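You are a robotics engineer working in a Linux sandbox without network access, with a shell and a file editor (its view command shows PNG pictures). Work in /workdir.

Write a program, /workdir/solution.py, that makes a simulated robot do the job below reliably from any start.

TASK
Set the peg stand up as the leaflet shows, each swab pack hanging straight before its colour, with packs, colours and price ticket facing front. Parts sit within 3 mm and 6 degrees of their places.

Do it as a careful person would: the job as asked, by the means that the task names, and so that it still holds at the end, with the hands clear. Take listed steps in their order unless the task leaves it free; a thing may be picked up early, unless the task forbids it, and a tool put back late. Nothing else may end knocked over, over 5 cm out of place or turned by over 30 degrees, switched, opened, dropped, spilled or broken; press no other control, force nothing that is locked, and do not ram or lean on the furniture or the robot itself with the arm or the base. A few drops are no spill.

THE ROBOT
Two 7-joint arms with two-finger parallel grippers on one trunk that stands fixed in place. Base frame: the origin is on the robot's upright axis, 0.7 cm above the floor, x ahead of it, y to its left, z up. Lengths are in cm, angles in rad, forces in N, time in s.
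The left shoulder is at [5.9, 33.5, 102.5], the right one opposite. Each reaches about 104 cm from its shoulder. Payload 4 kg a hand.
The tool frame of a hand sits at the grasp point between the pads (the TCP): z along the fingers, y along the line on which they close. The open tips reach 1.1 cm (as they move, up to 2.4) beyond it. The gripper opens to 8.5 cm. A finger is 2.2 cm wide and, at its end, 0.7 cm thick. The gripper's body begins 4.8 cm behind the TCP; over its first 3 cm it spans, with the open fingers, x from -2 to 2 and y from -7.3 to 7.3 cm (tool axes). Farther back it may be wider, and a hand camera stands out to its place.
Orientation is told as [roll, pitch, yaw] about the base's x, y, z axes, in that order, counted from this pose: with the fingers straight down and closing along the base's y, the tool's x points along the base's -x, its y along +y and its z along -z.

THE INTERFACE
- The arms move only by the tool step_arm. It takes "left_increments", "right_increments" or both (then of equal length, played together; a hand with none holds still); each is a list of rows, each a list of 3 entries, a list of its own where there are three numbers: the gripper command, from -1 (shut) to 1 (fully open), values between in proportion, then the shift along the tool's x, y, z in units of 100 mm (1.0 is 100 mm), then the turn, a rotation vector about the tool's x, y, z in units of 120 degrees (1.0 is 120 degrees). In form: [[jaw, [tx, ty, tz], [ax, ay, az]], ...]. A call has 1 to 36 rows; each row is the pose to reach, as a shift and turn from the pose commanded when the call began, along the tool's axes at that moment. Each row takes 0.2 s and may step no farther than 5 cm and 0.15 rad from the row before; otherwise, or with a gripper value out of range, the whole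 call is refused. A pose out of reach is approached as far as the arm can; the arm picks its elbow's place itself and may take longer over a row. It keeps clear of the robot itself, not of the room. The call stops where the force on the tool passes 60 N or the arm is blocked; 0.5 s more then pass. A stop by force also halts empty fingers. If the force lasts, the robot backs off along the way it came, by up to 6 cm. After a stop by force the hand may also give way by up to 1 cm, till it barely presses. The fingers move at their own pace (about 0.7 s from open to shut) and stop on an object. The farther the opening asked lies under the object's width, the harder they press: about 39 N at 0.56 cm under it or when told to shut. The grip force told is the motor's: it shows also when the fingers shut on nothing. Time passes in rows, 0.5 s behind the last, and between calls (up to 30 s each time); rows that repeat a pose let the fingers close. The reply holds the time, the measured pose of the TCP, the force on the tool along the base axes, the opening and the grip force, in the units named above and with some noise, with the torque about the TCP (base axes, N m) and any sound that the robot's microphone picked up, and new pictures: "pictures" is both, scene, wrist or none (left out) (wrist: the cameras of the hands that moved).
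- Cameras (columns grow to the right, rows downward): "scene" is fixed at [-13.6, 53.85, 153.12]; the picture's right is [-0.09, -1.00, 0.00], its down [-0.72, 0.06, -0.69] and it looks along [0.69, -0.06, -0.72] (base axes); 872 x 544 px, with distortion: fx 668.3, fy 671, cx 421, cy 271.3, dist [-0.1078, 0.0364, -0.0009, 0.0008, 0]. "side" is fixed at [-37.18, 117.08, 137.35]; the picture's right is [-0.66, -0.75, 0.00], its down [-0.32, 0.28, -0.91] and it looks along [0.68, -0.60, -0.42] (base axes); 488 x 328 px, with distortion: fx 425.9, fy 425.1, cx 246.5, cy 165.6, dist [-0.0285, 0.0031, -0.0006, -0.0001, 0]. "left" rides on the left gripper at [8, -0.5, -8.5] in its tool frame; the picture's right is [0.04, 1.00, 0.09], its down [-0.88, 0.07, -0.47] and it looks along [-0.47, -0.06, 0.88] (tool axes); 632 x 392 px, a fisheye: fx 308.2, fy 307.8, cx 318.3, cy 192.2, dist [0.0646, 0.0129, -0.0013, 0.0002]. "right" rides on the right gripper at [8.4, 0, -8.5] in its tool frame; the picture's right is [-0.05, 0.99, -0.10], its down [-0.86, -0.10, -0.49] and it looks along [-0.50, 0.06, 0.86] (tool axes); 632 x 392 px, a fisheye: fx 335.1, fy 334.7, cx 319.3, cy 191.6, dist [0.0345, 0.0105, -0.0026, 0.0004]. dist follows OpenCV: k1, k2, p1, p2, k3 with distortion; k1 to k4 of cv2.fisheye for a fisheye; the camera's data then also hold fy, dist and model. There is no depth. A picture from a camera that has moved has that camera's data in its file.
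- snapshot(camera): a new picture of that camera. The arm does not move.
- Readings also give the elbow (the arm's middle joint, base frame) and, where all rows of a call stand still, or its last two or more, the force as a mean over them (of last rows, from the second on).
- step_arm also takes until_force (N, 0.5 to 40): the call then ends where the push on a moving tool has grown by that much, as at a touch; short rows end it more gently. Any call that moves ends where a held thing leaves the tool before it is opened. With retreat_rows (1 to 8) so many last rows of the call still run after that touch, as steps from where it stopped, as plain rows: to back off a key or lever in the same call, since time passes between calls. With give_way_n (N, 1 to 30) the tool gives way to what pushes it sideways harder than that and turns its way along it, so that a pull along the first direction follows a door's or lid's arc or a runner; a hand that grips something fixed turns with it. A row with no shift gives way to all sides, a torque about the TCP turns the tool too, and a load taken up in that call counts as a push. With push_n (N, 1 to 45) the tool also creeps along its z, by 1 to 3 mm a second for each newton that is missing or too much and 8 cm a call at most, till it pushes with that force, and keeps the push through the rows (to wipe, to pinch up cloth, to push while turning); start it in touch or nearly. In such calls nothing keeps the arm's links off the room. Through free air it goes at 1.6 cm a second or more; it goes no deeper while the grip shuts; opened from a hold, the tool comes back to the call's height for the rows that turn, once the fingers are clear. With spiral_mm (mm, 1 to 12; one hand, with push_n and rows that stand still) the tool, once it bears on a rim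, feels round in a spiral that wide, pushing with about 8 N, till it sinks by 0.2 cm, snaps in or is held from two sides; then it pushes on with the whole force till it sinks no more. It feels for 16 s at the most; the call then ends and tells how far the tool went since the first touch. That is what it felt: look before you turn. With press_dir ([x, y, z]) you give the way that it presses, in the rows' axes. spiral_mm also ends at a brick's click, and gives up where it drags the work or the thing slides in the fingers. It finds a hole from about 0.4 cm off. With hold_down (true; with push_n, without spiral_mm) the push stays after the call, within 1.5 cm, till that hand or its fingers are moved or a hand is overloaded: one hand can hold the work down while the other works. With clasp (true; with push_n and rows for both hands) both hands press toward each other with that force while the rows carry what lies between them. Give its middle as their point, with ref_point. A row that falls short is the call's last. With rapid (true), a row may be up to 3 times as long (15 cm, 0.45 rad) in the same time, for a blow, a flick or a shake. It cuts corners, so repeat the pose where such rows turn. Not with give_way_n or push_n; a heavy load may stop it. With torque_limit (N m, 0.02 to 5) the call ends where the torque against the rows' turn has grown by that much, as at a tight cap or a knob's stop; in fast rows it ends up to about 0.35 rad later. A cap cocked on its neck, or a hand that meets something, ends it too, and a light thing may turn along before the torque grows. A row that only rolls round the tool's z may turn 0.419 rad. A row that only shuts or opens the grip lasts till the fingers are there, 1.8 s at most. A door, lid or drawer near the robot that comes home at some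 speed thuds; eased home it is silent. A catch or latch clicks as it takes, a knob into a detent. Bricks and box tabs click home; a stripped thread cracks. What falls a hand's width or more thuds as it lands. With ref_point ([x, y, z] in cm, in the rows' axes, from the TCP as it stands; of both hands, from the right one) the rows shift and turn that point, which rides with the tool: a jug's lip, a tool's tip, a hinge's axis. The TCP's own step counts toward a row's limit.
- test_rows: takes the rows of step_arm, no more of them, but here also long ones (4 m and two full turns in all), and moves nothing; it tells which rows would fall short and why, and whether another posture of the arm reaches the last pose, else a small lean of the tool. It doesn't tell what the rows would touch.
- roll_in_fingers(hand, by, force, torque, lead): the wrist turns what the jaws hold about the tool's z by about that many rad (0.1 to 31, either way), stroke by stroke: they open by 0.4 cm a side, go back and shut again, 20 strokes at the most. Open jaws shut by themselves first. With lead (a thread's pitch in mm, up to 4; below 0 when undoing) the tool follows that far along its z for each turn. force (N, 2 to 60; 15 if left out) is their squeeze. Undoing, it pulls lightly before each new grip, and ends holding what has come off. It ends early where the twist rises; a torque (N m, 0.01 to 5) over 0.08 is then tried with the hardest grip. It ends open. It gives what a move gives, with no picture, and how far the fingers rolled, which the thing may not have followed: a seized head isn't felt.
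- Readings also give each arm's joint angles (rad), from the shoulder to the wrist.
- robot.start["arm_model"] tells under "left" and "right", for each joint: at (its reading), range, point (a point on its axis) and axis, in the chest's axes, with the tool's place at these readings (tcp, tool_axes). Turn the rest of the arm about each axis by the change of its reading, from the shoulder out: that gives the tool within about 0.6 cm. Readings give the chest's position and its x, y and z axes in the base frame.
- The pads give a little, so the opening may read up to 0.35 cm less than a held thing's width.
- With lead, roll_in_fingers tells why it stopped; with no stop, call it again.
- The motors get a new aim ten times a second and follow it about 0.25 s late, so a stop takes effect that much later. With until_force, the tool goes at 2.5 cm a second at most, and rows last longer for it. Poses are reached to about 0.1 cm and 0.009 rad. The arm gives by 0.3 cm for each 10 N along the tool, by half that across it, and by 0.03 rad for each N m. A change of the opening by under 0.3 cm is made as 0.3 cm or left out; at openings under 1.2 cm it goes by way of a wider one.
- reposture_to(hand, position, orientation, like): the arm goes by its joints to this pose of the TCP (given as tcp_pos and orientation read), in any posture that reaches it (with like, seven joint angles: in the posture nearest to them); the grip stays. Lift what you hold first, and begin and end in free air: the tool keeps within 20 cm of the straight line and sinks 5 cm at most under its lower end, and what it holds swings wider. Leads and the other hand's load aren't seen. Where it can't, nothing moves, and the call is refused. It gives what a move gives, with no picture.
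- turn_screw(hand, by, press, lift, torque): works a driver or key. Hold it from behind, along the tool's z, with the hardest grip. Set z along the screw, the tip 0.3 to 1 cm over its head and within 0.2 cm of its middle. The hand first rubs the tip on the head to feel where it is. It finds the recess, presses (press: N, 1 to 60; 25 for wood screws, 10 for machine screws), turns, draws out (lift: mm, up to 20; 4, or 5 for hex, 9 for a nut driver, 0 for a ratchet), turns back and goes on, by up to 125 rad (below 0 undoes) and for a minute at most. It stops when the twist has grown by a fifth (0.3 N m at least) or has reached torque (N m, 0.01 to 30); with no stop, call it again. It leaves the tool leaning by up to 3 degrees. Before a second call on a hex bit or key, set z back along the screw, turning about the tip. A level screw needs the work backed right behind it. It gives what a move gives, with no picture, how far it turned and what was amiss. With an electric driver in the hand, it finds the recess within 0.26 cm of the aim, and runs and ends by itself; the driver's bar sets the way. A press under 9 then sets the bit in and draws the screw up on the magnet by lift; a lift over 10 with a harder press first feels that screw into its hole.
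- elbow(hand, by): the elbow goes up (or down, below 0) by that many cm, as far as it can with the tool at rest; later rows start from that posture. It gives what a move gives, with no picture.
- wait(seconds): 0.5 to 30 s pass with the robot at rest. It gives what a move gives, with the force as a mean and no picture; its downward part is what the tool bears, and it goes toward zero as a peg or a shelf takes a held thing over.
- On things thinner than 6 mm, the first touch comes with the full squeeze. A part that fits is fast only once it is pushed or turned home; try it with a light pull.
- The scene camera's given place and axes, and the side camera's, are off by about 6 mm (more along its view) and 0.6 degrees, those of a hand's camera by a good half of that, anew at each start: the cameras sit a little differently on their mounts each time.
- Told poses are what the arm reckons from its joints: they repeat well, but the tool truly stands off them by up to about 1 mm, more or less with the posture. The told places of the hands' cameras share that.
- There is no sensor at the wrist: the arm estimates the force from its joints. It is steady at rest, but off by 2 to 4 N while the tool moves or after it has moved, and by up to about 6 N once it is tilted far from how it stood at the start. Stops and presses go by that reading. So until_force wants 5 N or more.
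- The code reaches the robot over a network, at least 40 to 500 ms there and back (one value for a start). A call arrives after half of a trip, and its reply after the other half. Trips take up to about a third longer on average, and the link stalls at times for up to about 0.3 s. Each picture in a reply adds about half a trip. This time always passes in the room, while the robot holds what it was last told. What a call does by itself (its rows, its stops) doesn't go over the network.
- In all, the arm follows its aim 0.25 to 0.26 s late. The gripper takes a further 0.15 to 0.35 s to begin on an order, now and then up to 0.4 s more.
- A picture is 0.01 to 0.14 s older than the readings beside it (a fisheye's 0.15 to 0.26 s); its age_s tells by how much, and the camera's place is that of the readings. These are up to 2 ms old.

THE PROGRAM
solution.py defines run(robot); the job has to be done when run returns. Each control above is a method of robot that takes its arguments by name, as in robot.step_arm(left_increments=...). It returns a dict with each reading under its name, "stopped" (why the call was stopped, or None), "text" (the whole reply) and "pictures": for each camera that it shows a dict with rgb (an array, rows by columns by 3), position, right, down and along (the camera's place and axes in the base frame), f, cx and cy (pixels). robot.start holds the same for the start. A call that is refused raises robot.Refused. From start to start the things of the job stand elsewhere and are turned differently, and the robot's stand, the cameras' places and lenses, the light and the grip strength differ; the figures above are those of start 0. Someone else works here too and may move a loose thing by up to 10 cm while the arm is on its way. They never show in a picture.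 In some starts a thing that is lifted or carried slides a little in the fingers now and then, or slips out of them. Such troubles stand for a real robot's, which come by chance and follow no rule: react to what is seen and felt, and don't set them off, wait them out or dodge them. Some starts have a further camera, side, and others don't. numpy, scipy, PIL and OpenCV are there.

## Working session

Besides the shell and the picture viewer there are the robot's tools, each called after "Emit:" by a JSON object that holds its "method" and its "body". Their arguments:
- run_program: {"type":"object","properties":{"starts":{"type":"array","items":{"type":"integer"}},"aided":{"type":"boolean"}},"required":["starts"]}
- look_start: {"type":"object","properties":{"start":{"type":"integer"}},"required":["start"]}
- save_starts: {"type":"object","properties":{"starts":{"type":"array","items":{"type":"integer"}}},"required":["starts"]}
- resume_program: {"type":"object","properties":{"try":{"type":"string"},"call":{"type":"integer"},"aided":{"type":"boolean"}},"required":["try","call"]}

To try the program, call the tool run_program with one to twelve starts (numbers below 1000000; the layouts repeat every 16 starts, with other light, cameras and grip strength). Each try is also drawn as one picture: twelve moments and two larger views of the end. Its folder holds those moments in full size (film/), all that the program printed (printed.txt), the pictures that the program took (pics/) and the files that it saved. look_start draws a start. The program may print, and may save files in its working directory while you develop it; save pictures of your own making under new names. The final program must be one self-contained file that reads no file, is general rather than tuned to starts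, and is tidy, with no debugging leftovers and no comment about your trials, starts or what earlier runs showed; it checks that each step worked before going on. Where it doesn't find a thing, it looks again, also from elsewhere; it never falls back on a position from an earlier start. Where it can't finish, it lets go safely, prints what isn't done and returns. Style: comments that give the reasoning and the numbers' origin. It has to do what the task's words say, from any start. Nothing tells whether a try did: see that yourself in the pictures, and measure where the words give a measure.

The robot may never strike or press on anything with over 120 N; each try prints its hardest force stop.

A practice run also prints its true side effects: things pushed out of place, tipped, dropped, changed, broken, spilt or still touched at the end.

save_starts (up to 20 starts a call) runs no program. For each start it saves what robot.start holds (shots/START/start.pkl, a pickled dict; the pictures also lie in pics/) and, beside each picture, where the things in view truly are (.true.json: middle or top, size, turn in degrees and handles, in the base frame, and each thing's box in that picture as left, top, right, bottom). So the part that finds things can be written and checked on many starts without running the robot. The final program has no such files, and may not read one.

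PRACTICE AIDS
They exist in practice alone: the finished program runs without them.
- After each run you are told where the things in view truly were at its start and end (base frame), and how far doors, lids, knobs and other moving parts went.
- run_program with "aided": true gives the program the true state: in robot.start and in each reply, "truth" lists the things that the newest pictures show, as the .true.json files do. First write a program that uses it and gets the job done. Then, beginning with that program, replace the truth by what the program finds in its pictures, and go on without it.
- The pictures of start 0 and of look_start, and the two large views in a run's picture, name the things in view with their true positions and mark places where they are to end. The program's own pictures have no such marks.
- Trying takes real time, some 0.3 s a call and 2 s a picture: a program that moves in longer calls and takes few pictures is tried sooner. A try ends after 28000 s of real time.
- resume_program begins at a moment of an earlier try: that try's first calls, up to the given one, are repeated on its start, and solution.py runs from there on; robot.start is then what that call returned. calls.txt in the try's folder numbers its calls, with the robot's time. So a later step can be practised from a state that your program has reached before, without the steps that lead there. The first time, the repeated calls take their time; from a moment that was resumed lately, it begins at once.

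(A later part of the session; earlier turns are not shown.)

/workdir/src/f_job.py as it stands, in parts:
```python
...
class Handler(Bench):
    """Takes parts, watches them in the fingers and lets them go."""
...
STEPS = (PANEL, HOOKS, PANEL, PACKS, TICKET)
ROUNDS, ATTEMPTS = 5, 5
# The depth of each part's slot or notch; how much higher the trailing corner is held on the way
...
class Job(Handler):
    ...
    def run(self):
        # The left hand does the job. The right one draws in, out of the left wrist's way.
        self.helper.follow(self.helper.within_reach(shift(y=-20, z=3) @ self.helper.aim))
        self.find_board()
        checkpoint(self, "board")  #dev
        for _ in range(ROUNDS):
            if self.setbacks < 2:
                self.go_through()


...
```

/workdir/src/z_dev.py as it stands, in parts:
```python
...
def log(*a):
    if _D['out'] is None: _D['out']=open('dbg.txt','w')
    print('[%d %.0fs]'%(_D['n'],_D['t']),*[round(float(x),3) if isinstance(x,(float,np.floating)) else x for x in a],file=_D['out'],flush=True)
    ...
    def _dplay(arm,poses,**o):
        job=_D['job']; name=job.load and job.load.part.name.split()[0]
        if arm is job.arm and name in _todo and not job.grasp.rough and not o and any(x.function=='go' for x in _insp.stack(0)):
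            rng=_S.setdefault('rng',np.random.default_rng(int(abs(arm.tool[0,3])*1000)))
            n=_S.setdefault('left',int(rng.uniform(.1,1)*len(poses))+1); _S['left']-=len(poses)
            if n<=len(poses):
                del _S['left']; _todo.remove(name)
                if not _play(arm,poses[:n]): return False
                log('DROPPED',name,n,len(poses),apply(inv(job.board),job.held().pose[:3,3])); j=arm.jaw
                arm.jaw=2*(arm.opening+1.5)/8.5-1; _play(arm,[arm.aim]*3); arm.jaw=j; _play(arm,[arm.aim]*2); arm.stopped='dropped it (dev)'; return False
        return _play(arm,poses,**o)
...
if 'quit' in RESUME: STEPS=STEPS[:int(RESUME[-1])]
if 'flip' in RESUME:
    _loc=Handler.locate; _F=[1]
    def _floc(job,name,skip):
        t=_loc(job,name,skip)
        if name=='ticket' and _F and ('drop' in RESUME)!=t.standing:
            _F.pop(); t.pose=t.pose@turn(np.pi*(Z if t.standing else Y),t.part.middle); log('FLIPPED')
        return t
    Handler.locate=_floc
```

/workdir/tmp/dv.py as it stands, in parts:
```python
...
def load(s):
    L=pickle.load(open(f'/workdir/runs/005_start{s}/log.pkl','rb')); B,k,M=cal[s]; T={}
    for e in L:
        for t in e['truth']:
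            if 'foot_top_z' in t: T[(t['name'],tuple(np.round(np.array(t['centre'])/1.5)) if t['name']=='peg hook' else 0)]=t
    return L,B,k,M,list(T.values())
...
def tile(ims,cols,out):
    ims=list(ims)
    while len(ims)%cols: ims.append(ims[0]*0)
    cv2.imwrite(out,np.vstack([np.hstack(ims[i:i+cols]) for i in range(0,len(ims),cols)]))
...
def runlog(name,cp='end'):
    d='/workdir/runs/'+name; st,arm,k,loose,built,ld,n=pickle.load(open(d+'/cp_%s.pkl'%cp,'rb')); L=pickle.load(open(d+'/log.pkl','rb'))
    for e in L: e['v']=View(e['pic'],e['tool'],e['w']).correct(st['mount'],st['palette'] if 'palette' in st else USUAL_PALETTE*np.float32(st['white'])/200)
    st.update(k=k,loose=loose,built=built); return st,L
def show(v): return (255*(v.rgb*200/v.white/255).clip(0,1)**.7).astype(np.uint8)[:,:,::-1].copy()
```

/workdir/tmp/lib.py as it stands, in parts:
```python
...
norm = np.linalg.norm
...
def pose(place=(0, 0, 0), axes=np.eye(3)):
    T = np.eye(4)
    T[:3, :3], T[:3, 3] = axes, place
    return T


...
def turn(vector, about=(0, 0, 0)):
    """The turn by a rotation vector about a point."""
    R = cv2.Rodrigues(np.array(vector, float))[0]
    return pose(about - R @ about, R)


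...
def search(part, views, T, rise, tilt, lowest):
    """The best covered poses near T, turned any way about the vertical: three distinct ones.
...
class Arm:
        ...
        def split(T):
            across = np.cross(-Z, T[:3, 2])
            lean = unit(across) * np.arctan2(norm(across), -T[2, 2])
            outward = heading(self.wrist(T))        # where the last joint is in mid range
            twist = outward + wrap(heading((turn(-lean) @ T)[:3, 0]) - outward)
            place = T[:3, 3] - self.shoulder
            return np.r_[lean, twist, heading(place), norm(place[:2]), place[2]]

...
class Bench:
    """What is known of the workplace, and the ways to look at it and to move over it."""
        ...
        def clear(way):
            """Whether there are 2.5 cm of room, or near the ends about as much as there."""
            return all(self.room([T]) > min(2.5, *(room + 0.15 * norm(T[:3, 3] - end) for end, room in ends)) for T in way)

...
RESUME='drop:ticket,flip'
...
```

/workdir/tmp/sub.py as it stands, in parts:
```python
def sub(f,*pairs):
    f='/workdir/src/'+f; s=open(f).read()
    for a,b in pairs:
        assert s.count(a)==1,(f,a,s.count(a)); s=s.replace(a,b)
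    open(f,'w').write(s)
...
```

```bash
cd /workdir && python tmp/fin.py '032*'; cat > tmp/dg.sh <<'E'
# dg.sh run from-regex [n]
grep -v "force on the to\|None \['stops\|reposture\|^  \|\] plan\|CHECKP\|low way\|\] slid\|\] upright\|\] home\|\] seen\| base " /workdir/runs/$1/dbg.txt | sed -n "/$2/,\$p" | sed 's/m1.00//; s/; the commanded pose is now the measured one//; s/  */ /g' | cut -c1-${4:-180} | head -${3:-40}
E
sh tmp/dg.sh 032_start300 DROPPED 22; echo; sh tmp/dg.sh 032_start316 DROPPED 200 | grep -v "review\|hover\|chosen\|=====" | head -60
```

```text
032_start295  ba(-1,-1,1;y-1 t0) ho(0,-1,-1;y-1 t3) ho(0,-1,-1;y-1 t3) ho(-1,-1,-1;y-1 t3) bl(0,1,-1;y-1 t5) gr(0,1,-1;y0 t5) or(0,1,-1;y0 t5) pr(0,1,0;y0 t2) 
       pa:T-0.1e ho:e ho:e ho:e pa: bl:tt gr:tt or:tt ti:! ti:T-0.2e pa: bl: gr: or:
032_start300  ba(-1,0,1;y0 t0) ho(-1,-1,0;y0 t3) ho(-1,-1,0;y0 t3) ho(0,-1,0;y0 t3) bl(0,0,-1;y0 t5) gr(-1,0,-1;y0 t5) or(0,-1,-1;y0 t5) pr(0,0,-1;y0 t0) 
       pa:T-0.0e ho:Re ho:e ho:e pa: bl:tt gr:tt or:tt ti:! ti:T-0.1e pa: bl: gr: or:
032_start316  ba(0,-1,1;y0 t0) ho(0,-1,0;y0 t3) ho(1,-1,0;y0 t3) ho(0,-1,0;y0 t3) bl(0,0,-1;y0 t5) gr(1,0,-1;y0 t5) or(0,-1,-1;y0 t5) pr(0,0,-1;y0 t0) 
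       pa:T-0.3e ho:Re ho:e ho:e pa: bl:tt gr:tt or:tt ti:! ti:! ti:! ti:! ti:! pa: bl: gr: or:A! or:A or: ti:! ti:T0.5e pa: bl: gr:A gr: or: pa: bl: gr: or:
[304 544s] DROPPED ticket 7 46 [-23.799 1.953 24.795]
[305 546s] >> None ['heard: thud']
[306 547s] TROUBLE ticket the arm dropped it (dev)
[308 549s] ===== ticket 1
[314 558s] #94 found ticket m0.62 [-22.68 1.88 0.57] [ 10. -12.8 -179. ] 0.923 [0.62, 0.62, 0.55] ERR [ 0.01 0.05 -0.06] yaw 131/131.0 tilt 10/11
[314 558s] chosen 0 4.923 None
[318 569s] #95 hover ticket [-22.68 1.87 0.58] [ 10. -12.8 -179.1] 0.892 [0.748] 2.0 [-0.002 -0.007 0.007] ERR [ 0.01 0.04 -0.05] yaw 131/131.0 tilt 10/11
[320 572s] gripped 0.29 0.286 [-4.7 -4.3 -2.8]
[322 574s] #96 load ticket m0.74 [-22.5 1.87 3.6 ] [-10. 12.8 179.1] [ 0.06 -0.01 0.05] [-0. 0.2 0. ] 0 0.29 ERR [ 0.19 0.04 -0.04] yaw 130/130.0 tilt 10/10
[328 596s] tap -0.102 [0.3 1.9 2.2]
[330 597s] #98 load ticket m0.91 [-0.6 -4.58 3.84] [-0.1 6.6 0.1] [ 0.11 -0.01 0.02] [ 0. -0.5 -0.1] 0 0.29 ERR [-0.05 0.07 -0.07] yaw -50/-50.0 tilt 7/7
[332 600s] entered 0 [-0.7 -0.07 -0.79] 0.63 [-1.4 -0.1 2.2]
[336 606s] #100 load ticket m0.96 [ 0.01 -4.52 1.14] [ 0.1 -0.1 0.1] [ 0.09 0.04 -0.07] [ 0. -0.4 -0. ] 0 0.29 ERR [ 0.06 0.11 -0.06] yaw -50/-50.0 tilt 0/1
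[346 632s] #102 review ticket [-0.04 -4.48 1.12] [-0. -0.2 0. ] 0.989 [0.579] [-0.08 0.01 -0.12] [-0. -0.2 -0. ] ERR [0. 0.16 0.02] yaw -50/-50.0 tilt 0/1
[346 632s] ===== panel 0
[358 663s] #105 review panel [0.02 3.24 0.51] [-0.4 0. 0.4] 0.511 [0.174] [-0.09 -0.07 -0.06] [-0.4 0. 0.2] ERR [ 0.11 0.06 -0.04] yaw -49/-50.0 tilt 0/0
[358 663s] ===== blue pack 0
[362 673s] #107 review blue pack [-6.32 1.33 6.53] [5.2 0. 0.1] 0.471 [0.281] [-0.04 -0.05 -0. ] [0.2 0. 0.1] ERR [-0.04 0.09 -0.02] yaw -50/-50.0 tilt 5/5
[362 673s] ===== green pack 0
[366 680s] #109 review green pack [-0.15 1.35 6.54] [5.1 0. 0.3] 0.41 [0.298] [-0.05 -0.03 0. ] [0.1 0. 0.3] ERR [-0.04 0.09 -0.01] yaw -50/-50.0 tilt 5/5
[366 680s] ===== orange pack 0
[370 686s] #111 review orange pack [6.23 1.22 6.58] [ 5.1 0. -0.2] 0.476 [0.301] [-0.02 -0.1 0.06] [ 0.1 -0. -0.2] ERR [0. 0.07 0.03] yaw -50/-50.0 tilt 5/5

[305 556s] DROPPED ticket 25 46 [-12.352 2.567 27.406]
[306 558s] >> None ['heard: thud']
[307 559s] TROUBLE ticket the arm dropped it (dev)
[318 578s] #94 found ticket m0.56 [-15.51 -4.15 0.29] [-72.8 63.1 -61.2] 0.915 [0.56, 0.55, 0.54] ERR [ 0.03 -0.06 0.04] yaw -130/-130.0 tilt 90/90
[326 597s] #95 found ticket m0.50 [-11.67 -3.61 0.63] [ 74.3 -63.3 -61.2] 0.803 [0.5, 0.5, 0.49] ERR [ 0.09 -0.16 0.35] yaw -130/-130.0 tilt 91/90
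[326 597s] FLIPPED
[326 597s] drag [ 1.75 -3.031 0. ] [[-0.3, 0.9, 0.0, -13.2], [0.9, 0.3, 0.0, -6.2], [0.0, 0.0, -1.0, 3.2]]
[331 614s] dragged [1.3 3.2 6.1] [ 1.631 -2.624 -0.421]
[339 626s] #96 found ticket m0.63 [-11.71 -4.9 0.21] [ 75.7 -61.2 -59.6] 0.839 [0.63, 0.63, 0.63] ERR [-0.14 -0.06 -0.07] yaw -128/-128.0 tilt 91/90
[344 644s] grazed [ 0.069 -0.018 0.031]
[346 646s] gripped 3.6 3.837 [-2.5 0.4 5.8]
[347 647s] >> stopped in row 3 (left hand): the held thing left the tool []
[347 647s] TROUBLE ticket it did not lift freely
[357 666s] #98 found ticket m0.64 [-11.55 -4.85 -0.22] [ 74.1 -60.6 -60.2] 0.913 [0.64, 0.54, 0.53] ERR [ 0.04 -0.14 -0.45] yaw -128/-128.0 tilt 90/90
[357 666s] drag [-0. -3.5 0. ] [[-0.3, 0.9, 0.0, -13.4], [0.9, 0.3, 0.0, -5.2], [0.0, 0.0, -1.0, 2.3]]
[362 686s] dragged [0.5 0.9 7.3] [ 0.042 -3.171 0.428]
[370 702s] #99 found ticket m0.69 [-11.3 -7.99 0.36] [ 73.3 -65.6 -63.1] 0.933 [0.69, 0.69, 0.62] ERR [ 0.07 -0.08 0.07] yaw -133/-133.0 tilt 92/90
[376 725s] grazed [0.12 0.099 0.369]
[378 727s] gripped 3.64 3.837 [-2. 1. 7.9]
[379 728s] >> stopped in row 3 (left hand): the held thing left the tool []
[379 728s] TROUBLE ticket it did not lift freely
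[388 744s] #101 found ticket m0.63 [-11. -7.82 0.4 ] [ 73.6 -64.1 -61.2] 0.889 [0.63, 0.59, 0.59] ERR [ 0.1 -0.01 0.12] yaw -131/-131.0 tilt 91/90
[393 762s] grazed [ 0. -0.033 0.441]
[395 764s] gripped 3.76 3.837 [-3. 0.2 7.7]
[397 767s] #103 load ticket m0.94 [-11.18 -7.85 2.99] [ 74.6 -63.3 -62.4] [-0.04 -0.03 0.15] [ 0. 1.2 -0.1] 0 3.76 ERR [-0.08 -0.04 -0.09] yaw -131/-131.0 tilt 91/90
[397 767s] hand over 4.219 60.0 [[-1.0, -0.0, -0.3, 20.0], [-0.3, -0.0, 1.0, -10.0], [-0.0, 1.0, 0.0, 26.0]]
[399 773s] #104 load ticket m0.90 [18.88 -3.69 26.03] [ 81.2 -45.5 -44.5] [ 0.02 -0.03 -0.02] [ 0. -0.4 -0. ] 0 3.76 ERR [-0.04 -0.06 -0.11] yaw -108/-107.0 tilt 90/89
[405 790s] helper 0.29 0.288 [-1.3 0.4 0.9]
[410 802s] >> stopped in row 4 (right hand): the held thing left the tool ['heard: thud']
[413 814s] TROUBLE ticket the arm stopped in row 4 (right hand): the held thing left the tool
[423 834s] #105 found ticket m0.43 [9.8 3.13 2.78] [ -45.6 112.9 -105.8] 0.805 [0.43, 0.42, 0.42] ERR [-0.1 0.02 -0.07] yaw 167/168.0 tilt 96/97
[430 847s] #106 found ticket m0.58 [9.81 3.07 2.74] [ -47.4 111.8 -106.4] 0.917 [0.58, 0.57, 0.57] ERR [-0.07 -0.02 -0.1 ] yaw 168/168.0 tilt 96/97
[435 864s] grazed [-0.037 0.092 0.711]
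[437 866s] gripped 3.79 3.837 [-1.3 -0.3 2.3]
[437 866s] out 4
[439 870s] #108 load ticket m0.89 [ 9.69 -1.02 5.71] [ -47.5 111.6 -106.5] [-0.08 -0.07 -0.53] [ 0. 0.1 -0. ] 0 3.79 ERR [-0.1 0.01 -0.12] yaw 168/168.0 tilt 96/96
[439 870s] hand over 3.127 -75.0 [[0.8, 0.5, -0.3, 20.0], [0.3, 0.2, 1.0, -10.0], [0.5, -0.9, 0.0, 26.0]]
[442 876s] #109 load ticket m0.88 [19.05 -3.79 26.66] [-24.2 73.7 -85.9] [-0.02 0.02 0.05] [ 0. -0. 0.1] 0 3.79 ERR [ 0.02 -0.07 -0.2 ] yaw -163/-163.0 tilt 69/70
[448 894s] helper 0.29 0.288 [-1.7 -0.9 -0.8]
[458 912s] gripped 0.29 0.288 [-0.2 0.9 -2.1]
[462 925s] #111 load ticket m0.93 [17.75 -4.23 27.27] [ 39.6 29. -61.9] [-0.02 -0.04 0.07] [ 0. 0.2 -0. ] 0 0.29 ERR [ 0.17 -0. -0.25] yaw -107/-107.0 tilt 47/47
[463 927s] >> stopped in row 5 (left hand): the held thing left the tool ['heard: thud']
[463 927s] TROUBLE ticket the arm stopped in row 5 (left hand): the held thing left the tool
[490 975s] AGAIN
[493 980s] TROUBLE orange pack it is no longer where it was seen
[499 986s] AGAIN
[504 995s] gripped 4.12 4.221 [-0.5 0.6 -0.6]
[506 996s] #125 load orange pack m0.81 [6.17 1.21 7.06] [ 5.3 -0.4 17. ] [ 0.02 -0.04 -0.12] [ 0. 0.1 -0.1] 0 4.12 ERR [ 0.01 -0.03 0.01] yaw -33/-32.0 tilt 5/5
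[507 999s] lowered [ 0.059 -0.705 0.1 ]
[521 1016s] #128 found ticket m0.31 [13.03 11.57 3.1 ] [-11.6 94.8 -87. ] 0.765 [0.31, 0.31, 0.3] ERR [ 0.22 -0.61 2.77] yaw 176/-176.0 tilt 84/87
[527 1028s] #129 found ticket m0.71 [12.46 11.83 0.36] [ -50.4 89.6 -101.3] 0.894 [0.71, 0.71, 0.71] ERR [-0.08 -0.06 -0.02] yaw -176/-176.0 tilt 85/87
[527 1028s] drag [-1.75 3.031 0. ] [[0.6, 0.8, 0.0, 14.0], [0.8, -0.6, 0.0, 10.7], [0.0, 0.0, -1.0, 3.1]]
[533 1050s] dragged [-1.6 -1.4 6.5] [-1.53 3.121 -0.381]
[541 1066s] #130 found ticket m0.75 [11.61 13.39 0.03] [-46.4 94. -96.3] 0.944 [0.75, 0.75, 0.71] ERR [ 0.03 -0. -0.16] yaw -177/-177.0 tilt 88/90
[545 1080s] grazed [-0.015 0.065 -0.1 ]
[547 1083s] gripped 3.76 3.837 [ 0.3 -0.2 3.8]
[549 1085s] #132 load ticket m0.90 [11.59 13.5 2.92] [-46.9 93.8 -96.6] [ 0.07 -0.06 0.16] [ 0.1 -0.5 -0.2] 0 3.76 ERR [ 0.02 -0.03 -0.16] yaw -177/-177.0 tilt 88/89
[549 1085s] hand over 4.106 -90.0 [[0.8, 0.5, -0.3, 20.0], [0.3, 0.2, 1.0, -10.0], [0.5, -0.9, 0.0, 26.0]]
[550 1090s] >> stopped in row 15 (left hand): the held thing left the tool ['heard: thud']
[550 1090s] TROUBLE ticket the arm stopped in row 15 (left hand): the held thing left the tool
```

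```bash
cd /workdir/tmp && cat > t61.py <<'E'
import glob,re,collections,sys,numpy as np
tot=collections.Counter(); ev=collections.Counter(); none=0
for f in sorted(glob.glob('/workdir/runs/0[123]*/dbg.txt')):
    if int(f.split('/')[-2][:3])<14: continue
    out=''; name=None; t0=None; last=0
    for l in open(f):
        m=re.match(r'\[(\d+) (\d+)s\]',l)
        if not m: continue
        t=int(m[2])
        m=re.search(r'===== (.*) \d',l)
        if m: name=m[1].split()[-1]
        if '] gripped' in l: t0=t; out+=' '+name[:3]; last=0
        if t0 is None: continue
        m=re.search(r' load .*? m[\d.-]+ \[.*?\] \[.*?\] \[(.*?)\] \[.*?\] \d+ ([\d.]+) ERR \[(.*?)\]',l)
        if m:
            s=max(np.linalg.norm(np.array(m[1].split(),float)),np.linalg.norm(np.array(m[3].split(),float)))
            if s>last+.55: out+='[s%.1f@%d]'%(s,t-t0); last=s; ev[name,'s']+=1
        if 'held thing left' in l: out+='[D@%d]'%(t-t0); ev[name,'D']+=1
        if 'held thing left' in l or 'DROPPED' in l or '] seen' in l or '] lowered' in l or ' found ' in l: tot[name]+=t-t0; t0=None
    if '[' in out: print(f.split('/')[-2][1:].replace('_start','/'),re.sub(r' (\w)\w\w(?= |$)',r' \1',out))
    else: none+=1
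print(none,tot,ev)
E
python t61.py
```

```text
15/14  p h hoo[s0.7@1] h h p p p t
15/3  pan[s1.3@17] h h h p p p pac[D@5]
17/10  p p p tic[D@9]
19/10  p h h h p p pac[s0.6@21] p pac[s0.8@8] p p p p
20/11  p hoo[s0.9@9] h h h p p p p p p t t t t t t t p
20/12  p hoo[D@5] h h h hoo[D@3] h p p p p p p t t t
21/13  p hoo[D@5] h hoo[D@7] h
21/15  p h h h p p p p p p pac[s1.0@12][s1.6@22] tic[D@10] t tic[D@14] t t
21/8  p hoo[D@6] h hTraceback (most recent call last):
  File "/workdir/tmp/t61.py", line 12, in <module>
    if '] gripped' in l: t0=t; out+=' '+name[:3]; last=0
                                        ~~~~^^^^
TypeError: 'NoneType' object is not subscriptable
```

```bash
cd /workdir/tmp && sed -i "s/name=None; t0/name='xxx'; t0/" t61.py && python t61.py | tail -n +10; grep "load ticket" ../runs/032_start300/dbg.txt | head -1;  grep -h " load " ../runs/03*/dbg.txt | python -c "
import sys,re,collections
D=collections.defaultdict(list)
for l in sys.stdin:
    m=re.search(r' load (?:\w+ )?(\w+) m.* \d+ ([\d.]+) ERR',l)
    if m: D[m[1]].append(float(m[2]))
for k,v in D.items(): print(k,sorted(collections.Counter(round(x,1) for x in v).items()))"
```

```text
23/11  p pan[s1.5@3][s3.1@8]
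23/3  pan[D@6] pan[D@9] pan[s5.7@8][s6.8@46]
24/3  p pan[s1.4@8] p
24/5  p pan[s0.9@7][s15.4@14][s16.3@84]
24/6  p pan[s1.3@8] p
25/102  p h h h h h p p p tic[D@15] t t t t t t t t t
25/103  p h hoo[s0.9@15]
25/96  p h hoo[D@5] h hoo[s0.6@24] p p p t p
27/103  p hoo[s1.1@15] h h p p p t
27/213  pan[s2.8@2] h h h p p p p p t p
27/34  p h h h p pac[D@6] p
30/206  p hoo[s0.8@10] hoo[s0.7@2] hoo[D@4] h hoo[D@5] hoo[s1.2@2] h hoo[D@5] h h p p p p t
30/213  p h h h pac[D@5] p p p p t
30/25  p h h hoo[D@5] h h hoo[s1.0@11] p p p t
31/299  p h h h pac[s0.6@10] p p t
31/300  p h h h h p p p tic[s2.1@2][D@22] tic[D@37] t t
31/301  p h h h p p p tic[D@8] t tic[D@26] p pac[s1.0@1] p t p
31/302  p h hoo[s0.9@2] h h p p p tic[D@17] tic[D@11] tic[D@1] tic[D@11] tic[D@7] t t
32/316  p h h h h p p p t tic[D@1] tic[D@1] tic[D@38] t tic[D@15] p tic[D@7] t t p
43 Counter({'hook': 3962, 'pack': 2686, 'panel': 1951, 'ticket': 1901, 'xxx': 40}) Counter({('ticket', 'D'): 18, ('panel', 's'): 11, ('hook', 's'): 10, ('hook', 'D'): 10, ('pack', 's'): 6, ('pack', 'D'): 3, ('panel', 'D'): 2, ('ticket', 's'): 1})
[303 541s] #93 load ticket m0.75 [-23.76   1.96   2.91] [  0.2  -0.2 179.9] [ 0.01  0.02 -0.09] [-0.  -0.2  0.1] 0 0.29 ERR [ 0.05  0.01 -0.09] yaw 130/130.0 tilt 0/0
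panel [(0.7, 5), (0.8, 65)]
hook [(0.5, 4), (1.8, 242), (1.9, 54), (2.0, 2)]
pack [(4.0, 46), (4.1, 109), (4.2, 146), (4.3, 60), (5.2, 2)]
ticket [(0.0, 1), (0.3, 78), (0.4, 1), (3.8, 18), (3.9, 2)]
```

```bash
cd /workdir/tmp && python - <<'E'
s=open('../src/z_dev.py').read(); s=s[:s.index("if 'flip' in RESUME")]+'''if 'flip' in RESUME:
    _find=Bench.find; _F=[1]; _sa=Handler.set_aside
    def _ffind(job,part,views,area):
        _find(job,part,views,area)
        for t in job.loose:
            if t.part is part and part.name=='ticket' and _F and ('drop' in RESUME)!=t.standing:
                t.pose=t.pose@turn(np.pi*(Z if t.standing else Y),t.part.middle); log('FLIPPED')
    def _fsa(job):
        if job.load.part.name=='ticket': _F.clear()
        return _sa(job)
    Bench.find=_ffind; Handler.set_aside=_fsa
'''
open('../src/z_dev.py','w').write(s.replace("rng.uniform(.1,1)","rng.uniform(.7 if 'flip' in RESUME else .1,1)"))
from sub import *
sub('../src/f_job.py',("self.setbacks < 2","self.setbacks < 3"),("ROUNDS, ATTEMPTS = 5, 5","ROUNDS, ATTEMPTS = 6, 5"))
E
cd .. && sh mk.sh drop:ticket,flip
```

```text
(no output)
```

Emit:
{"method": "run_program", "body": {"starts": [296,297], "aided": true}}

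```text
start 296: the program ran to its end; ended at 1081 s after 556 calls; force stops 0; side effects: none; picture: runs/033_start296/film.png
truly, at the start (base frame, cm): back panel middle [34.4, 68.0, 80.7], turned 142.0 degrees; peg hook middle [21.4, 56.1, 73.7], turned 14.0 degrees; blue swab pack middle [56.3, 29.9, 77.1], turned -41.0 degrees; peg hook middle [37.8, 35.7, 72.8], turned -114.0 degrees; green swab pack middle [68.9, 28.0, 77.1], turned -42.0 degrees; peg hook middle [33.0, 47.5, 73.7], turned 18.0 degrees; orange swab pack middle [65.5, 40.4, 77.1], turned -41.0 degrees; price ticket middle [32.2, 65.4, 73.7], turned 139.0 degrees; stand foot middle [48.1, 47.3, 73.1], turned -41.0 degrees; peg stand board middle [48.1, 47.3, 72.7], turned -41.0 degrees
truly, at the end (base frame, cm): back panel middle [50.2, 49.6, 81.3], turned -41.0 degrees; peg hook middle [53.2, 43.8, 88.6], turned -41.0 degrees; blue swab pack middle [43.5, 51.3, 83.5], turned -42.0 degrees; peg hook middle [44.0, 51.9, 88.6], turned -41.0 degrees; green swab pack middle [48.2, 47.2, 83.5], turned -41.0 degrees; peg hook middle [48.7, 47.8, 88.6], turned -41.0 degrees; orange swab pack middle [52.8, 43.3, 83.5], turned -41.0 degrees; price ticket middle [45.1, 43.9, 74.9], turned -42.0 degrees; stand foot middle [48.1, 47.2, 73.1], turned -41.0 degrees; peg stand board middle [48.0, 47.3, 72.7], turned -41.0 degrees; peg stand leaflet middle [80.8, 54.2, 84.3], turned -40.0 degrees
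ticket: the arm stopped in row 4 (left hand): the held thing left the tool; the commanded pose is now the measured one
ticket: it did not go in
ticket: it was not felt to touch the foot
ticket: it was not felt to touch the foot
ticket: it did not go in
The peg stand is set up.

start 297: the program ran to its end; ended at 1337 s after 564 calls; force stops 0; side effects: none; picture: runs/033_start297/film.png
truly, at the start (base frame, cm): back panel middle [33.9, 75.8, 82.8], turned 140.0 degrees; peg hook middle [14.9, 67.8, 75.5], turned -129.0 degrees; blue swab pack middle [55.1, 35.9, 79.0], turned -40.0 degrees; peg hook middle [42.5, 39.3, 75.5], turned -118.0 degrees; green swab pack middle [68.1, 34.3, 79.0], turned -40.0 degrees; peg hook middle [34.5, 47.2, 75.5], turned 37.0 degrees; orange swab pack middle [64.3, 46.8, 79.0], turned -40.0 degrees; price ticket middle [29.3, 70.4, 75.6], turned 140.0 degrees
truly, at the end (base frame, cm): back panel middle [48.5, 56.0, 83.3], turned -40.0 degrees; peg hook middle [42.1, 58.2, 90.9], turned -40.0 degrees; blue swab pack middle [41.7, 57.8, 85.6], turned -41.0 degrees; peg hook middle [51.7, 50.2, 90.9], turned -40.0 degrees; green swab pack middle [46.5, 53.6, 85.6], turned -41.0 degrees; peg hook middle [46.9, 54.2, 90.9], turned -40.0 degrees; orange swab pack middle [51.2, 49.6, 85.6], turned -40.0 degrees; price ticket middle [43.3, 50.1, 76.8], turned -40.0 degrees; stand foot middle [46.3, 53.6, 74.9], turned -40.0 degrees; peg stand board middle [46.3, 53.6, 74.5], turned -40.0 degrees
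ticket: the arm dropped it (dev)
ticket: it stood the wrong way round
The peg stand is set up.
```

```bash
cd /workdir && python tmp/fin.py '033*'; sh tmp/dg.sh 033_start296 "held thing" 200 | grep -v "chosen" | awk 'NR<26 || !/load|blocked/' | head -64; echo; sh tmp/dg.sh 033_start297 "review ticket" 200 | grep -v "chosen" | head -18
```

```text
033_start296  ba(0,-1,0;y1 t0) ho(0,-1,-1;y1 t3) ho(1,-1,-1;y1 t3) ho(-1,-1,-1;y1 t3) bl(0,-2,-1;y0 t5) gr(1,-2,-1;y1 t5) or(0,0,-1;y1 t5) pr(-1,0,-1;y0 t0) 
       pa:T0.4e ho:e ho:e ho:e pa: bl:ttA bl: gr:ttt or:tt ti:! ti:T-0.6bbbbbbb! ti:! ti:! ti:T-0.6bbbbbbb! pa: bl: gr: or: ti:T-0.2e pa: bl: gr: or:
033_start297  ba(1,-1,0;y0 t0) ho(1,-2,0;y0 t3) ho(1,-1,0;y0 t3) ho(0,-1,0;y0 t3) bl(1,0,0;y-1 t5) gr(2,-1,0;y-1 t5) or(0,-1,0;y0 t5) pr(0,0,0;y0 t0) 
       pa:T0.1e ho:e ho:e ho:e pa: bl:ttt gr:tt or:tt ti:! ti:T0.1be! ti:T-0.2e pa: bl:A bl: gr: or: pa: bl: gr:A gr: or: pa: bl: gr: or:
[310 576s] >> stopped in row 4 (left hand): the held thing left the tool []
[310 576s] TROUBLE ticket the arm stopped in row 4 (left hand): the held thing left the tool
[312 579s] ===== ticket 1
[318 589s] #97 found ticket m0.69 [-25.3 6.7 0.28] [ -1.1 129.1 -124. ] 0.916 [0.69, 0.68, 0.68] ERR [-0.04 -0.04 0.11] yaw 140/140.0 tilt 92/90
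[318 589s] FLIPPED
[318 589s] drag [-9. 0. 0.] [[-0.2, 1.0, -0.0, -25.3], [1.0, 0.2, 0.0, 4.8], [0.0, -0.0, -1.0, 2.8]]
[322 608s] dragged [ 2.1 -0.9 7.4] [-8.856 0.168 -0.086]
[329 618s] #98 found ticket m0.62 [-34.21 3.07 0.21] [ 0.9 -124.4 -128.4] 0.887 [0.62, 0.62, 0.61] ERR [-0.03 0.01 0.17] yaw 140/140.0 tilt 88/90
[329 618s] FLIPPED
[332 624s] #99 hover ticket [-34.3 6.82 0.31] [91.8 1.3 0.6] 0.941 [0.661] 2.0 [ 0.004 0.019 -0.011] ERR [-0.04 0.03 0.16] yaw -40/140.0 tilt 92/90
[333 632s] grazed [0.064 0.043 1.208]
[335 635s] gripped 3.77 3.734 [-0.1 1.4 1. ]
[337 637s] #100 load ticket m0.61 [-34.24 6.87 3.19] [91.7 1.4 0.9] [-0.06 0.05 -0.82] [ 0. -0.2 -0.2] 0 3.77 ERR [-0.05 0.01 0.14] yaw -40/141.0 tilt 92/90
[337 637s] hand over 3.54 75.0 [[-1.0, 0.0, -0.2, 20.0], [-0.2, -0.0, 1.0, -10.0], [0.0, 1.0, 0.0, 26.0]]
[339 647s] #101 load ticket m0.74 [17.62 -4.15 25.33] [ 87.7 -24.7 -26.3] [-0.05 0.02 -0.05] [-0. 1.3 -0.1] 0 3.77 ERR [-0.02 0.03 0.03] yaw -74/107.0 tilt 90/92
[345 666s] helper 0.27 0.28 [-1.9 0.2 1.1]
[353 683s] #102 hover ticket [18.38 -4.03 26.24] [ 41.4 28.2 -66.7] 0.884 [0.683] 2.0 [-0.019 -0.075 -0.098] ERR [-0. 0.03 -0.09] yaw -104/76.0 tilt 47/132
[355 687s] gripped 0.27 0.28 [0.7 2. 1.4]
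[359 700s] #103 load ticket m0.76 [18.18 -3.94 26.18] [ 40.6 27.3 -67.1] [-0. 0.09 -0.56] [-0.2 1.3 0.1] 0 0.27 ERR [ 0. 0.21 -0.02] yaw -105/76.0 tilt 46/133
[364 713s] tap -0.609 [-2.9 3. 4.4]
[366 714s] #105 load ticket m0.71 [ 0.39 -4.51 3.97] [ 0.1 -8.3 0.4] [ 0.57 0.04 -0.31] [-0. 1. 0.] 0 0.27 ERR [0.28 0.08 0.22] yaw -41/139.0 tilt 8/173
[366 714s] BOARD MOVED [-0.233 -0.152 -0.004]
[368 718s] blocked 0 [-0.55 0.03 -0.5 ] 0.8 [-5.1 -0.3 7.5]
[370 719s] #107 load ticket m0.61 [ 0.59 -4.49 4.01] [-0.2 -8.1 -0.3] [ 0.54 0.03 -0.29] [-0.1 0.9 0. ] 0 0.27 ERR [0.33 0.02 0.25] yaw -42/138.0 tilt 8/173
[372 722s] blocked 0.06 [-0.69 0.09 -0.28] 1.26 [-4.7 -0.4 7.3]
[378 728s] BOARD MOVED [-0.251 0.001 -0.008]
[392 744s] TROUBLE ticket it did not go in
[393 745s] ===== ticket 2
[398 752s] TROUBLE ticket it was not felt to touch the foot
[399 753s] ===== ticket 3
[404 760s] TROUBLE ticket it was not felt to touch the foot
[405 761s] ===== ticket 4
[410 769s] tap -0.591 [-3.6 2.8 6.6]
[438 800s] TROUBLE ticket it did not go in
[446 820s] ===== panel 0
[458 849s] BOARD MOVED [0.279 0.022 0.014]
[458 849s] #139 review panel [-0.01 3.29 0.58] [ 0.4 -0.3 0.1] 0.552 [0.306] [-0.01 0.02 0.02] [ 0.4 -0.3 0.1] ERR [0.07 0.09 0.05] yaw -41/-41.0 tilt 1/0
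[458 849s] ===== blue pack 0
[462 859s] #141 review blue pack [-6.21 1.08 6.33] [4.9 0.2 0.1] 0.43 [0.247] [-0.04 -0.15 -0.03] [-0.1 0.2 0.1] ERR [-0.07 0.03 -0.11] yaw -41/-42.0 tilt 5/5
[462 859s] ===== green pack 0
[466 865s] #143 review green pack [0.09 1.13 6.34] [ 5.1 -0. 0.8] 0.343 [0.272] [ 0.02 -0.12 -0.03] [0.1 0. 0.8] ERR [ 0.13 0.01 -0.1 ] yaw -41/-41.0 tilt 5/5
[466 865s] ===== orange pack 0
[470 872s] #145 review orange pack [6.09 1.21 6.35] [5.1 0. 0.3] 0.428 [0.201] [ 0. -0.06 -0.03] [0.1 0. 0.3] ERR [ 0.03 0.02 -0.1 ] yaw -41/-41.0 tilt 5/5
[470 872s] ===== ticket 0
[477 885s] #146 found ticket m0.59 [-24.15 3.12 3.78] [ 1.2 -179.9 1.3] 0.92 [0.59, 0.59, 0.59] ERR [0.21 0.06 0.12] yaw 139/139.0 tilt 179/180
[480 891s] #147 hover ticket [-24.16 3.11 3.78] [ 1.1 -180. 1.2] 0.94 [0.769] 2.0 [-0.012 -0.001 -0.003] ERR [0.2 0.05 0.11] yaw 139/139.0 tilt 179/180
[482 896s] gripped 0.27 0.28 [ 0. 2.3 -0.2]
[484 898s] hand over 4.842 -165.0 [[0.5, -0.8, -0.2, 20.0], [0.1, -0.2, 1.0, -10.0], [-0.9, -0.5, 0.0, 26.0]]
[493 934s] helper 0.27 0.28 [-2.3 -0.8 1. ]
[501 952s] #150 hover ticket [18.27 -3.98 27.17] [ 30.7 -44.6 102.3] 0.874 [0.638] 2.0 [0.052 0.144 0.05 ] ERR [-0.02 0.08 -0.15] yaw 76/76.0 tilt 47/48
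[503 957s] gripped 0.27 0.28 [-2.2 2.1 0.7]
[514 993s] tap -0.201 [ 1.9 -1.8 0. ]
[518 998s] entered 0 [-0.71 0.04 -0.89] 0.51 [ 2.6 0.3 -1.7]
[530 1024s] #157 review ticket [ 0.08 -4.51 1.16] [0.1 0.4 0.1] 0.941 [0.557] [-0.04 -0.03 -0.06] [ 0.1 0.4 -0.1] ERR [0.11 0.01 0.03] yaw -41/-42.0 tilt 0/0
[530 1024s] ===== panel 0
[542 1056s] #160 review panel [0.06 3.25 0.61] [0.4 0. 0.5] 0.551 [0.273] [-0.05 0.04 0.05] [0.4 0. 0.4] ERR [0.05 0.06 0.08] yaw -41/-41.0 tilt 0/0
[542 1056s] ===== blue pack 0
[546 1066s] #162 review blue pack [-6.04 1.05 6.34] [ 4.9 0.3 -0.8] 0.416 [0.257] [ 0.04 -0.15 -0.03] [-0.1 0.3 -0.8] ERR [ 0.1 0. -0.11] yaw -42/-42.0 tilt 5/5
[546 1066s] ===== green pack 0
[550 1072s] #164 review green pack [0.06 1.14 6.39] [5.1 0.1 0.8] 0.351 [0.285] [-0.05 -0.12 0.01] [0.1 0.1 0.8] ERR [-0.03 0.02 -0.06] yaw -41/-41.0 tilt 5/5
[550 1072s] ===== orange pack 0
[554 1078s] #166 review orange pack [6.13 1.21 6.37] [ 5. -0.1 1.6] 0.42 [0.225] [-0.02 -0.06 -0.01] [-0. -0. 1.6] ERR [ 0.01 -0.02 -0.07] yaw -40/-41.0 tilt 5/5
[556 1080s] END

[376 876s] #108 review ticket [ 0.05 -4.56 1.17] [-0. 1.2 0.3] 0.897 [0.554] [ 0.04 -0.03 -0.07] [-0. 1.2 0.4] ERR [ 0.06 -0.1 -0.06] yaw -40/140.0 tilt 1/180
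[380 891s] #109 hover ticket [ 0.05 -4.51 1.18] [-0. 1.2 0.2] 0.956 [0.769] 1.5 [0.032 0.032 0.005] ERR [ 0.06 -0.06 -0.05] yaw -40/140.0 tilt 1/180
[382 896s] gripped 0.28 0.286 [-1.8 -1.6 0.3]
[384 899s] #110 load ticket m0.85 [ 0.06 -4.55 5.18] [-0.2 0.9 0.2] [-0.02 0.04 -0.02] [-0.1 -0.1 0. ] 0 0.28 ERR [ 0.06 -0.09 -0.05] yaw -40/140.0 tilt 1/180
[387 907s] #111 load ticket m0.87 [-23.67 1.9 3.47] [-0.2 -0.3 0.2] [-0.02 0.02 0. ] [-0. -0.1 -0.1] 0 0.28 ERR [ 0.09 -0.08 -0.06] yaw -40/140.0 tilt 0/179
[390 916s] TROUBLE ticket it stood the wrong way round
[392 919s] ===== ticket 2
[398 933s] #112 found ticket m0.63 [-23.8 1.9 3.89] [ -0.1 179.9 0.5] 0.926 [0.63, 0.62, 0.62] ERR [-0.02 -0.07 0.04] yaw 140/140.0 tilt 180/180
[403 948s] #113 hover ticket [-23.8 1.93 3.88] [ -0.1 179.9 0.5] 0.974 [0.76] 2.0 [ 0.016 0.024 -0.004] ERR [-0.02 -0.04 0.04] yaw 140/140.0 tilt 180/180
[405 954s] gripped 0.28 0.286 [-1.7 -0.2 1.4]
[407 956s] #114 load ticket m0.66 [-23.87 1.97 7. ] [ -0.4 -179.8 -0.9] [ 0.04 0.01 -0.02] [0. 0.5 0. ] 0 0.28 ERR [-0.04 -0.07 0.06] yaw 139/140.0 tilt 179/180
[407 956s] hand over 4.705 -165.0 [[0.5, -0.8, -0.3, 20.0], [0.1, -0.2, 1.0, -10.0], [-0.9, -0.5, 0.0, 26.0]]
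[410 966s] #115 load ticket m0.59 [18.84 -4.14 25.15] [88.6 92.1 -5.1] [-0.04 0.02 0. ] [-0.1 -0.2 0. ] 0 0.28 ERR [ 0.01 -0.03 0.04] yaw 38/38.0 tilt 128/128
[416 992s] helper 0.28 0.286 [ 1.9 -1.9 2.7]
[426 1017s] #116 hover ticket [17.77 -4.38 27.4 ] [ 31.8 -44.8 104.4] 0.892 [0.732] 2.0 [-0.081 0.123 0.019] ERR [ 0. 0.01 -0.24] yaw 80/80.0 tilt 47/47
[428 1022s] gripped 0.28 0.286 [-1.4 -0.6 1.3]
[432 1036s] #117 load ticket m0.82 [17.76 -4.39 27.45] [ 31.6 -44.6 104.6] [-0.03 0.04 -0.02] [-0. 0.1 -0.1] 0 0.28 ERR [-0.01 0. -0.18] yaw 80/80.0 tilt 47/47
[439 1060s] tap -0.178 [-3. 0.2 0.4]
```

```bash
cd /workdir && awk -F'[][ ]' '$2>=359 && $2<=416' runs/033_start296/dbg.txt | grep -v "force on the to" | sed 's/m1.00//; s/; the commanded pose is now the measured one//; s/  */ /g' | cut -c1-170 | head -40; cd tmp; python - <<'E'
from dv import *
st,L=runlog('033_start296'); E=[e for e in L if e['n'] in (366,370,378)]
tile([cv2.resize(show(e['v'])[40:340,160:460],None,fx=2,fy=2,interpolation=cv2.INTER_CUBIC) for e in E],3,'a.jpg')
E
```

```text
[359 700s] #103 load ticket m0.76 [18.18 -3.94 26.18] [ 40.6 27.3 -67.1] [-0. 0.09 -0.56] [-0.2 1.3 0.1] 0 0.27 ERR [ 0. 0.21 -0.02] yaw -105/76.0 tilt 46/133
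[359 700s] low way 22 33.275
[361 707s] #104 base foot [-0.15 -0.13 -0. ] [-0. 0. 0.1] 0.749 ERR [0.16 0.05 0.02] yaw -41/-41.0 tilt 0/0
[364 713s] tap -0.609 [-2.9 3. 4.4]
[366 714s] #105 load ticket m0.71 [ 0.39 -4.51 3.97] [ 0.1 -8.3 0.4] [ 0.57 0.04 -0.31] [-0. 1. 0.] 0 0.27 ERR [0.28 0.08 0.22] yaw -41/139.0 tilt 8/173
[366 714s] #106 base foot [-0.23 -0.15 -0. ] [-0. 0. 0.1] 0.893 ERR [0.08 0.03 0.02] yaw -41/-41.0 tilt 0/0
[366 714s] BOARD MOVED [-0.233 -0.152 -0.004]
[368 718s] blocked 0 [-0.55 0.03 -0.5 ] 0.8 [-5.1 -0.3 7.5]
[370 719s] #107 load ticket m0.61 [ 0.59 -4.49 4.01] [-0.2 -8.1 -0.3] [ 0.54 0.03 -0.29] [-0.1 0.9 0. ] 0 0.27 ERR [0.33 0.02 0.25] yaw -42/138.0 tilt 8/173
[370 719s] #108 base foot [-0.13 0. -0. ] [-0. 0. 0.1] 0.875 ERR [-0.05 0.03 0.01] yaw -41/-41.0 tilt 0/0
[372 722s] blocked 0.06 [-0.69 0.09 -0.28] 1.26 [-4.7 -0.4 7.3]
[374 723s] #109 load ticket m0.67 [ 0.45 -4.5 4.11] [-0.2 -8.5 0.2] [ 0.55 0.04 -0.31] [-0.1 1.4 0. ] 0 0.27 ERR [0.4 0.06 0.26] yaw -41/139.0 tilt 9/173
[374 723s] #110 base foot [-0.14 0.01 -0.01] [-0. -0. 0.2] 0.918 ERR [-0.06 0.04 0.01] yaw -41/-41.0 tilt 0/0
[376 727s] blocked -0.06 [-0.65 -0.04 0.11] 1.67 [-5.3 1.3 5.9]
[378 728s] #111 load ticket m0.67 [ 0.5 -4.51 3.91] [ 0.1 -7.7 0.2] [ 0.56 0.05 -0.32] [-0.1 1.2 0. ] 0 0.27 ERR [0.33 0.06 0.26] yaw -41/139.0 tilt 8/174
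[378 728s] #112 base foot [-0.25 0. -0.01] [-0. -0. 0.3] 0.885 ERR [-0.17 0.03 0.01] yaw -41/-41.0 tilt 0/0
[378 728s] BOARD MOVED [-0.251 0.001 -0.008]
[380 731s] blocked 0.12 [-0.73 0.11 0.11] 1.59 [-4.7 1.3 5.1]
[382 732s] #113 load ticket m0.58 [ 0.61 -4.45 3.96] [ 0.1 -7.6 -0.1] [ 0.54 0.02 -0.29] [-0.1 1.2 0. ] 0 0.27 ERR [0.43 0.04 0.3 ] yaw -41/139.0 tilt 8/174
[382 732s] #114 base foot [ 0.07 -0. 0. ] [-0. -0. -0.] 0.943 ERR [-0.11 0.03 0.01] yaw -41/-41.0 tilt 0/0
[384 735s] blocked -0.12 [-0.68 -0.1 0.06] 1.54 [-4.8 -0.6 6.1]
[386 736s] #115 load ticket m0.68 [ 0.64 -4.54 3.95] [ 0.1 -7.2 -0.1] [ 0.54 0.03 -0.3 ] [-0.1 0.8 0.1] 0 0.27 ERR [0.34 0.1 0.19] yaw -41/139.0 tilt 7/174
[386 736s] #116 base foot [0.09 0.02 0. ] [-0. -0. -0.] 0.936 ERR [-0.09 0.06 0.01] yaw -41/-41.0 tilt 0/0
[388 740s] blocked 0.2 [-0.62 0.16 0.09] 1.64 [-5. 0.3 4.5]
[390 740s] #117 load ticket m0.60 [ 0.74 -4.47 3.93] [ 0.1 -7.4 -0.4] [ 0.54 0.05 -0.31] [-0.1 0.6 0. ] 0 0.27 ERR [0.36 0.09 0.18] yaw -42/138.0 tilt 7/174
[390 740s] #118 base foot [ 0.06 -0. -0. ] [-0. -0. -0.] 0.925 ERR [-0.11 0.03 0.01] yaw -41/-41.0 tilt 0/0
[392 744s] blocked -0.2 [-0.73 -0.2 0.06] 1.52 [-6.1 0.6 5.6]
[392 744s] TROUBLE ticket it did not go in
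[393 745s] ===== ticket 2
[393 745s] low way 1 9.441
[395 746s] #119 base foot [0.11 0.06 0. ] [-0. -0. -0.1] 0.847 ERR [-0.06 0.09 0.01] yaw -41/-41.0 tilt 0/0
[398 752s] TROUBLE ticket it was not felt to touch the foot
[399 753s] ===== ticket 3
[399 753s] low way 1 9.441
[401 754s] #120 base foot [0.09 0.06 0. ] [-0. -0. -0.1] 0.856 ERR [-0.09 0.09 0.01] yaw -41/-41.0 tilt 0/0
[404 760s] TROUBLE ticket it was not felt to touch the foot
[405 761s] ===== ticket 4
[405 761s] low way 1 9.441
[407 762s] #121 base foot [0.08 0.07 0. ] [-0. -0. -0.1] 0.837 ERR [-0.09 0.1 0.01] yaw -41/-41.0 tilt 0/0
[410 769s] tap -0.591 [-3.6 2.8 6.6]
```

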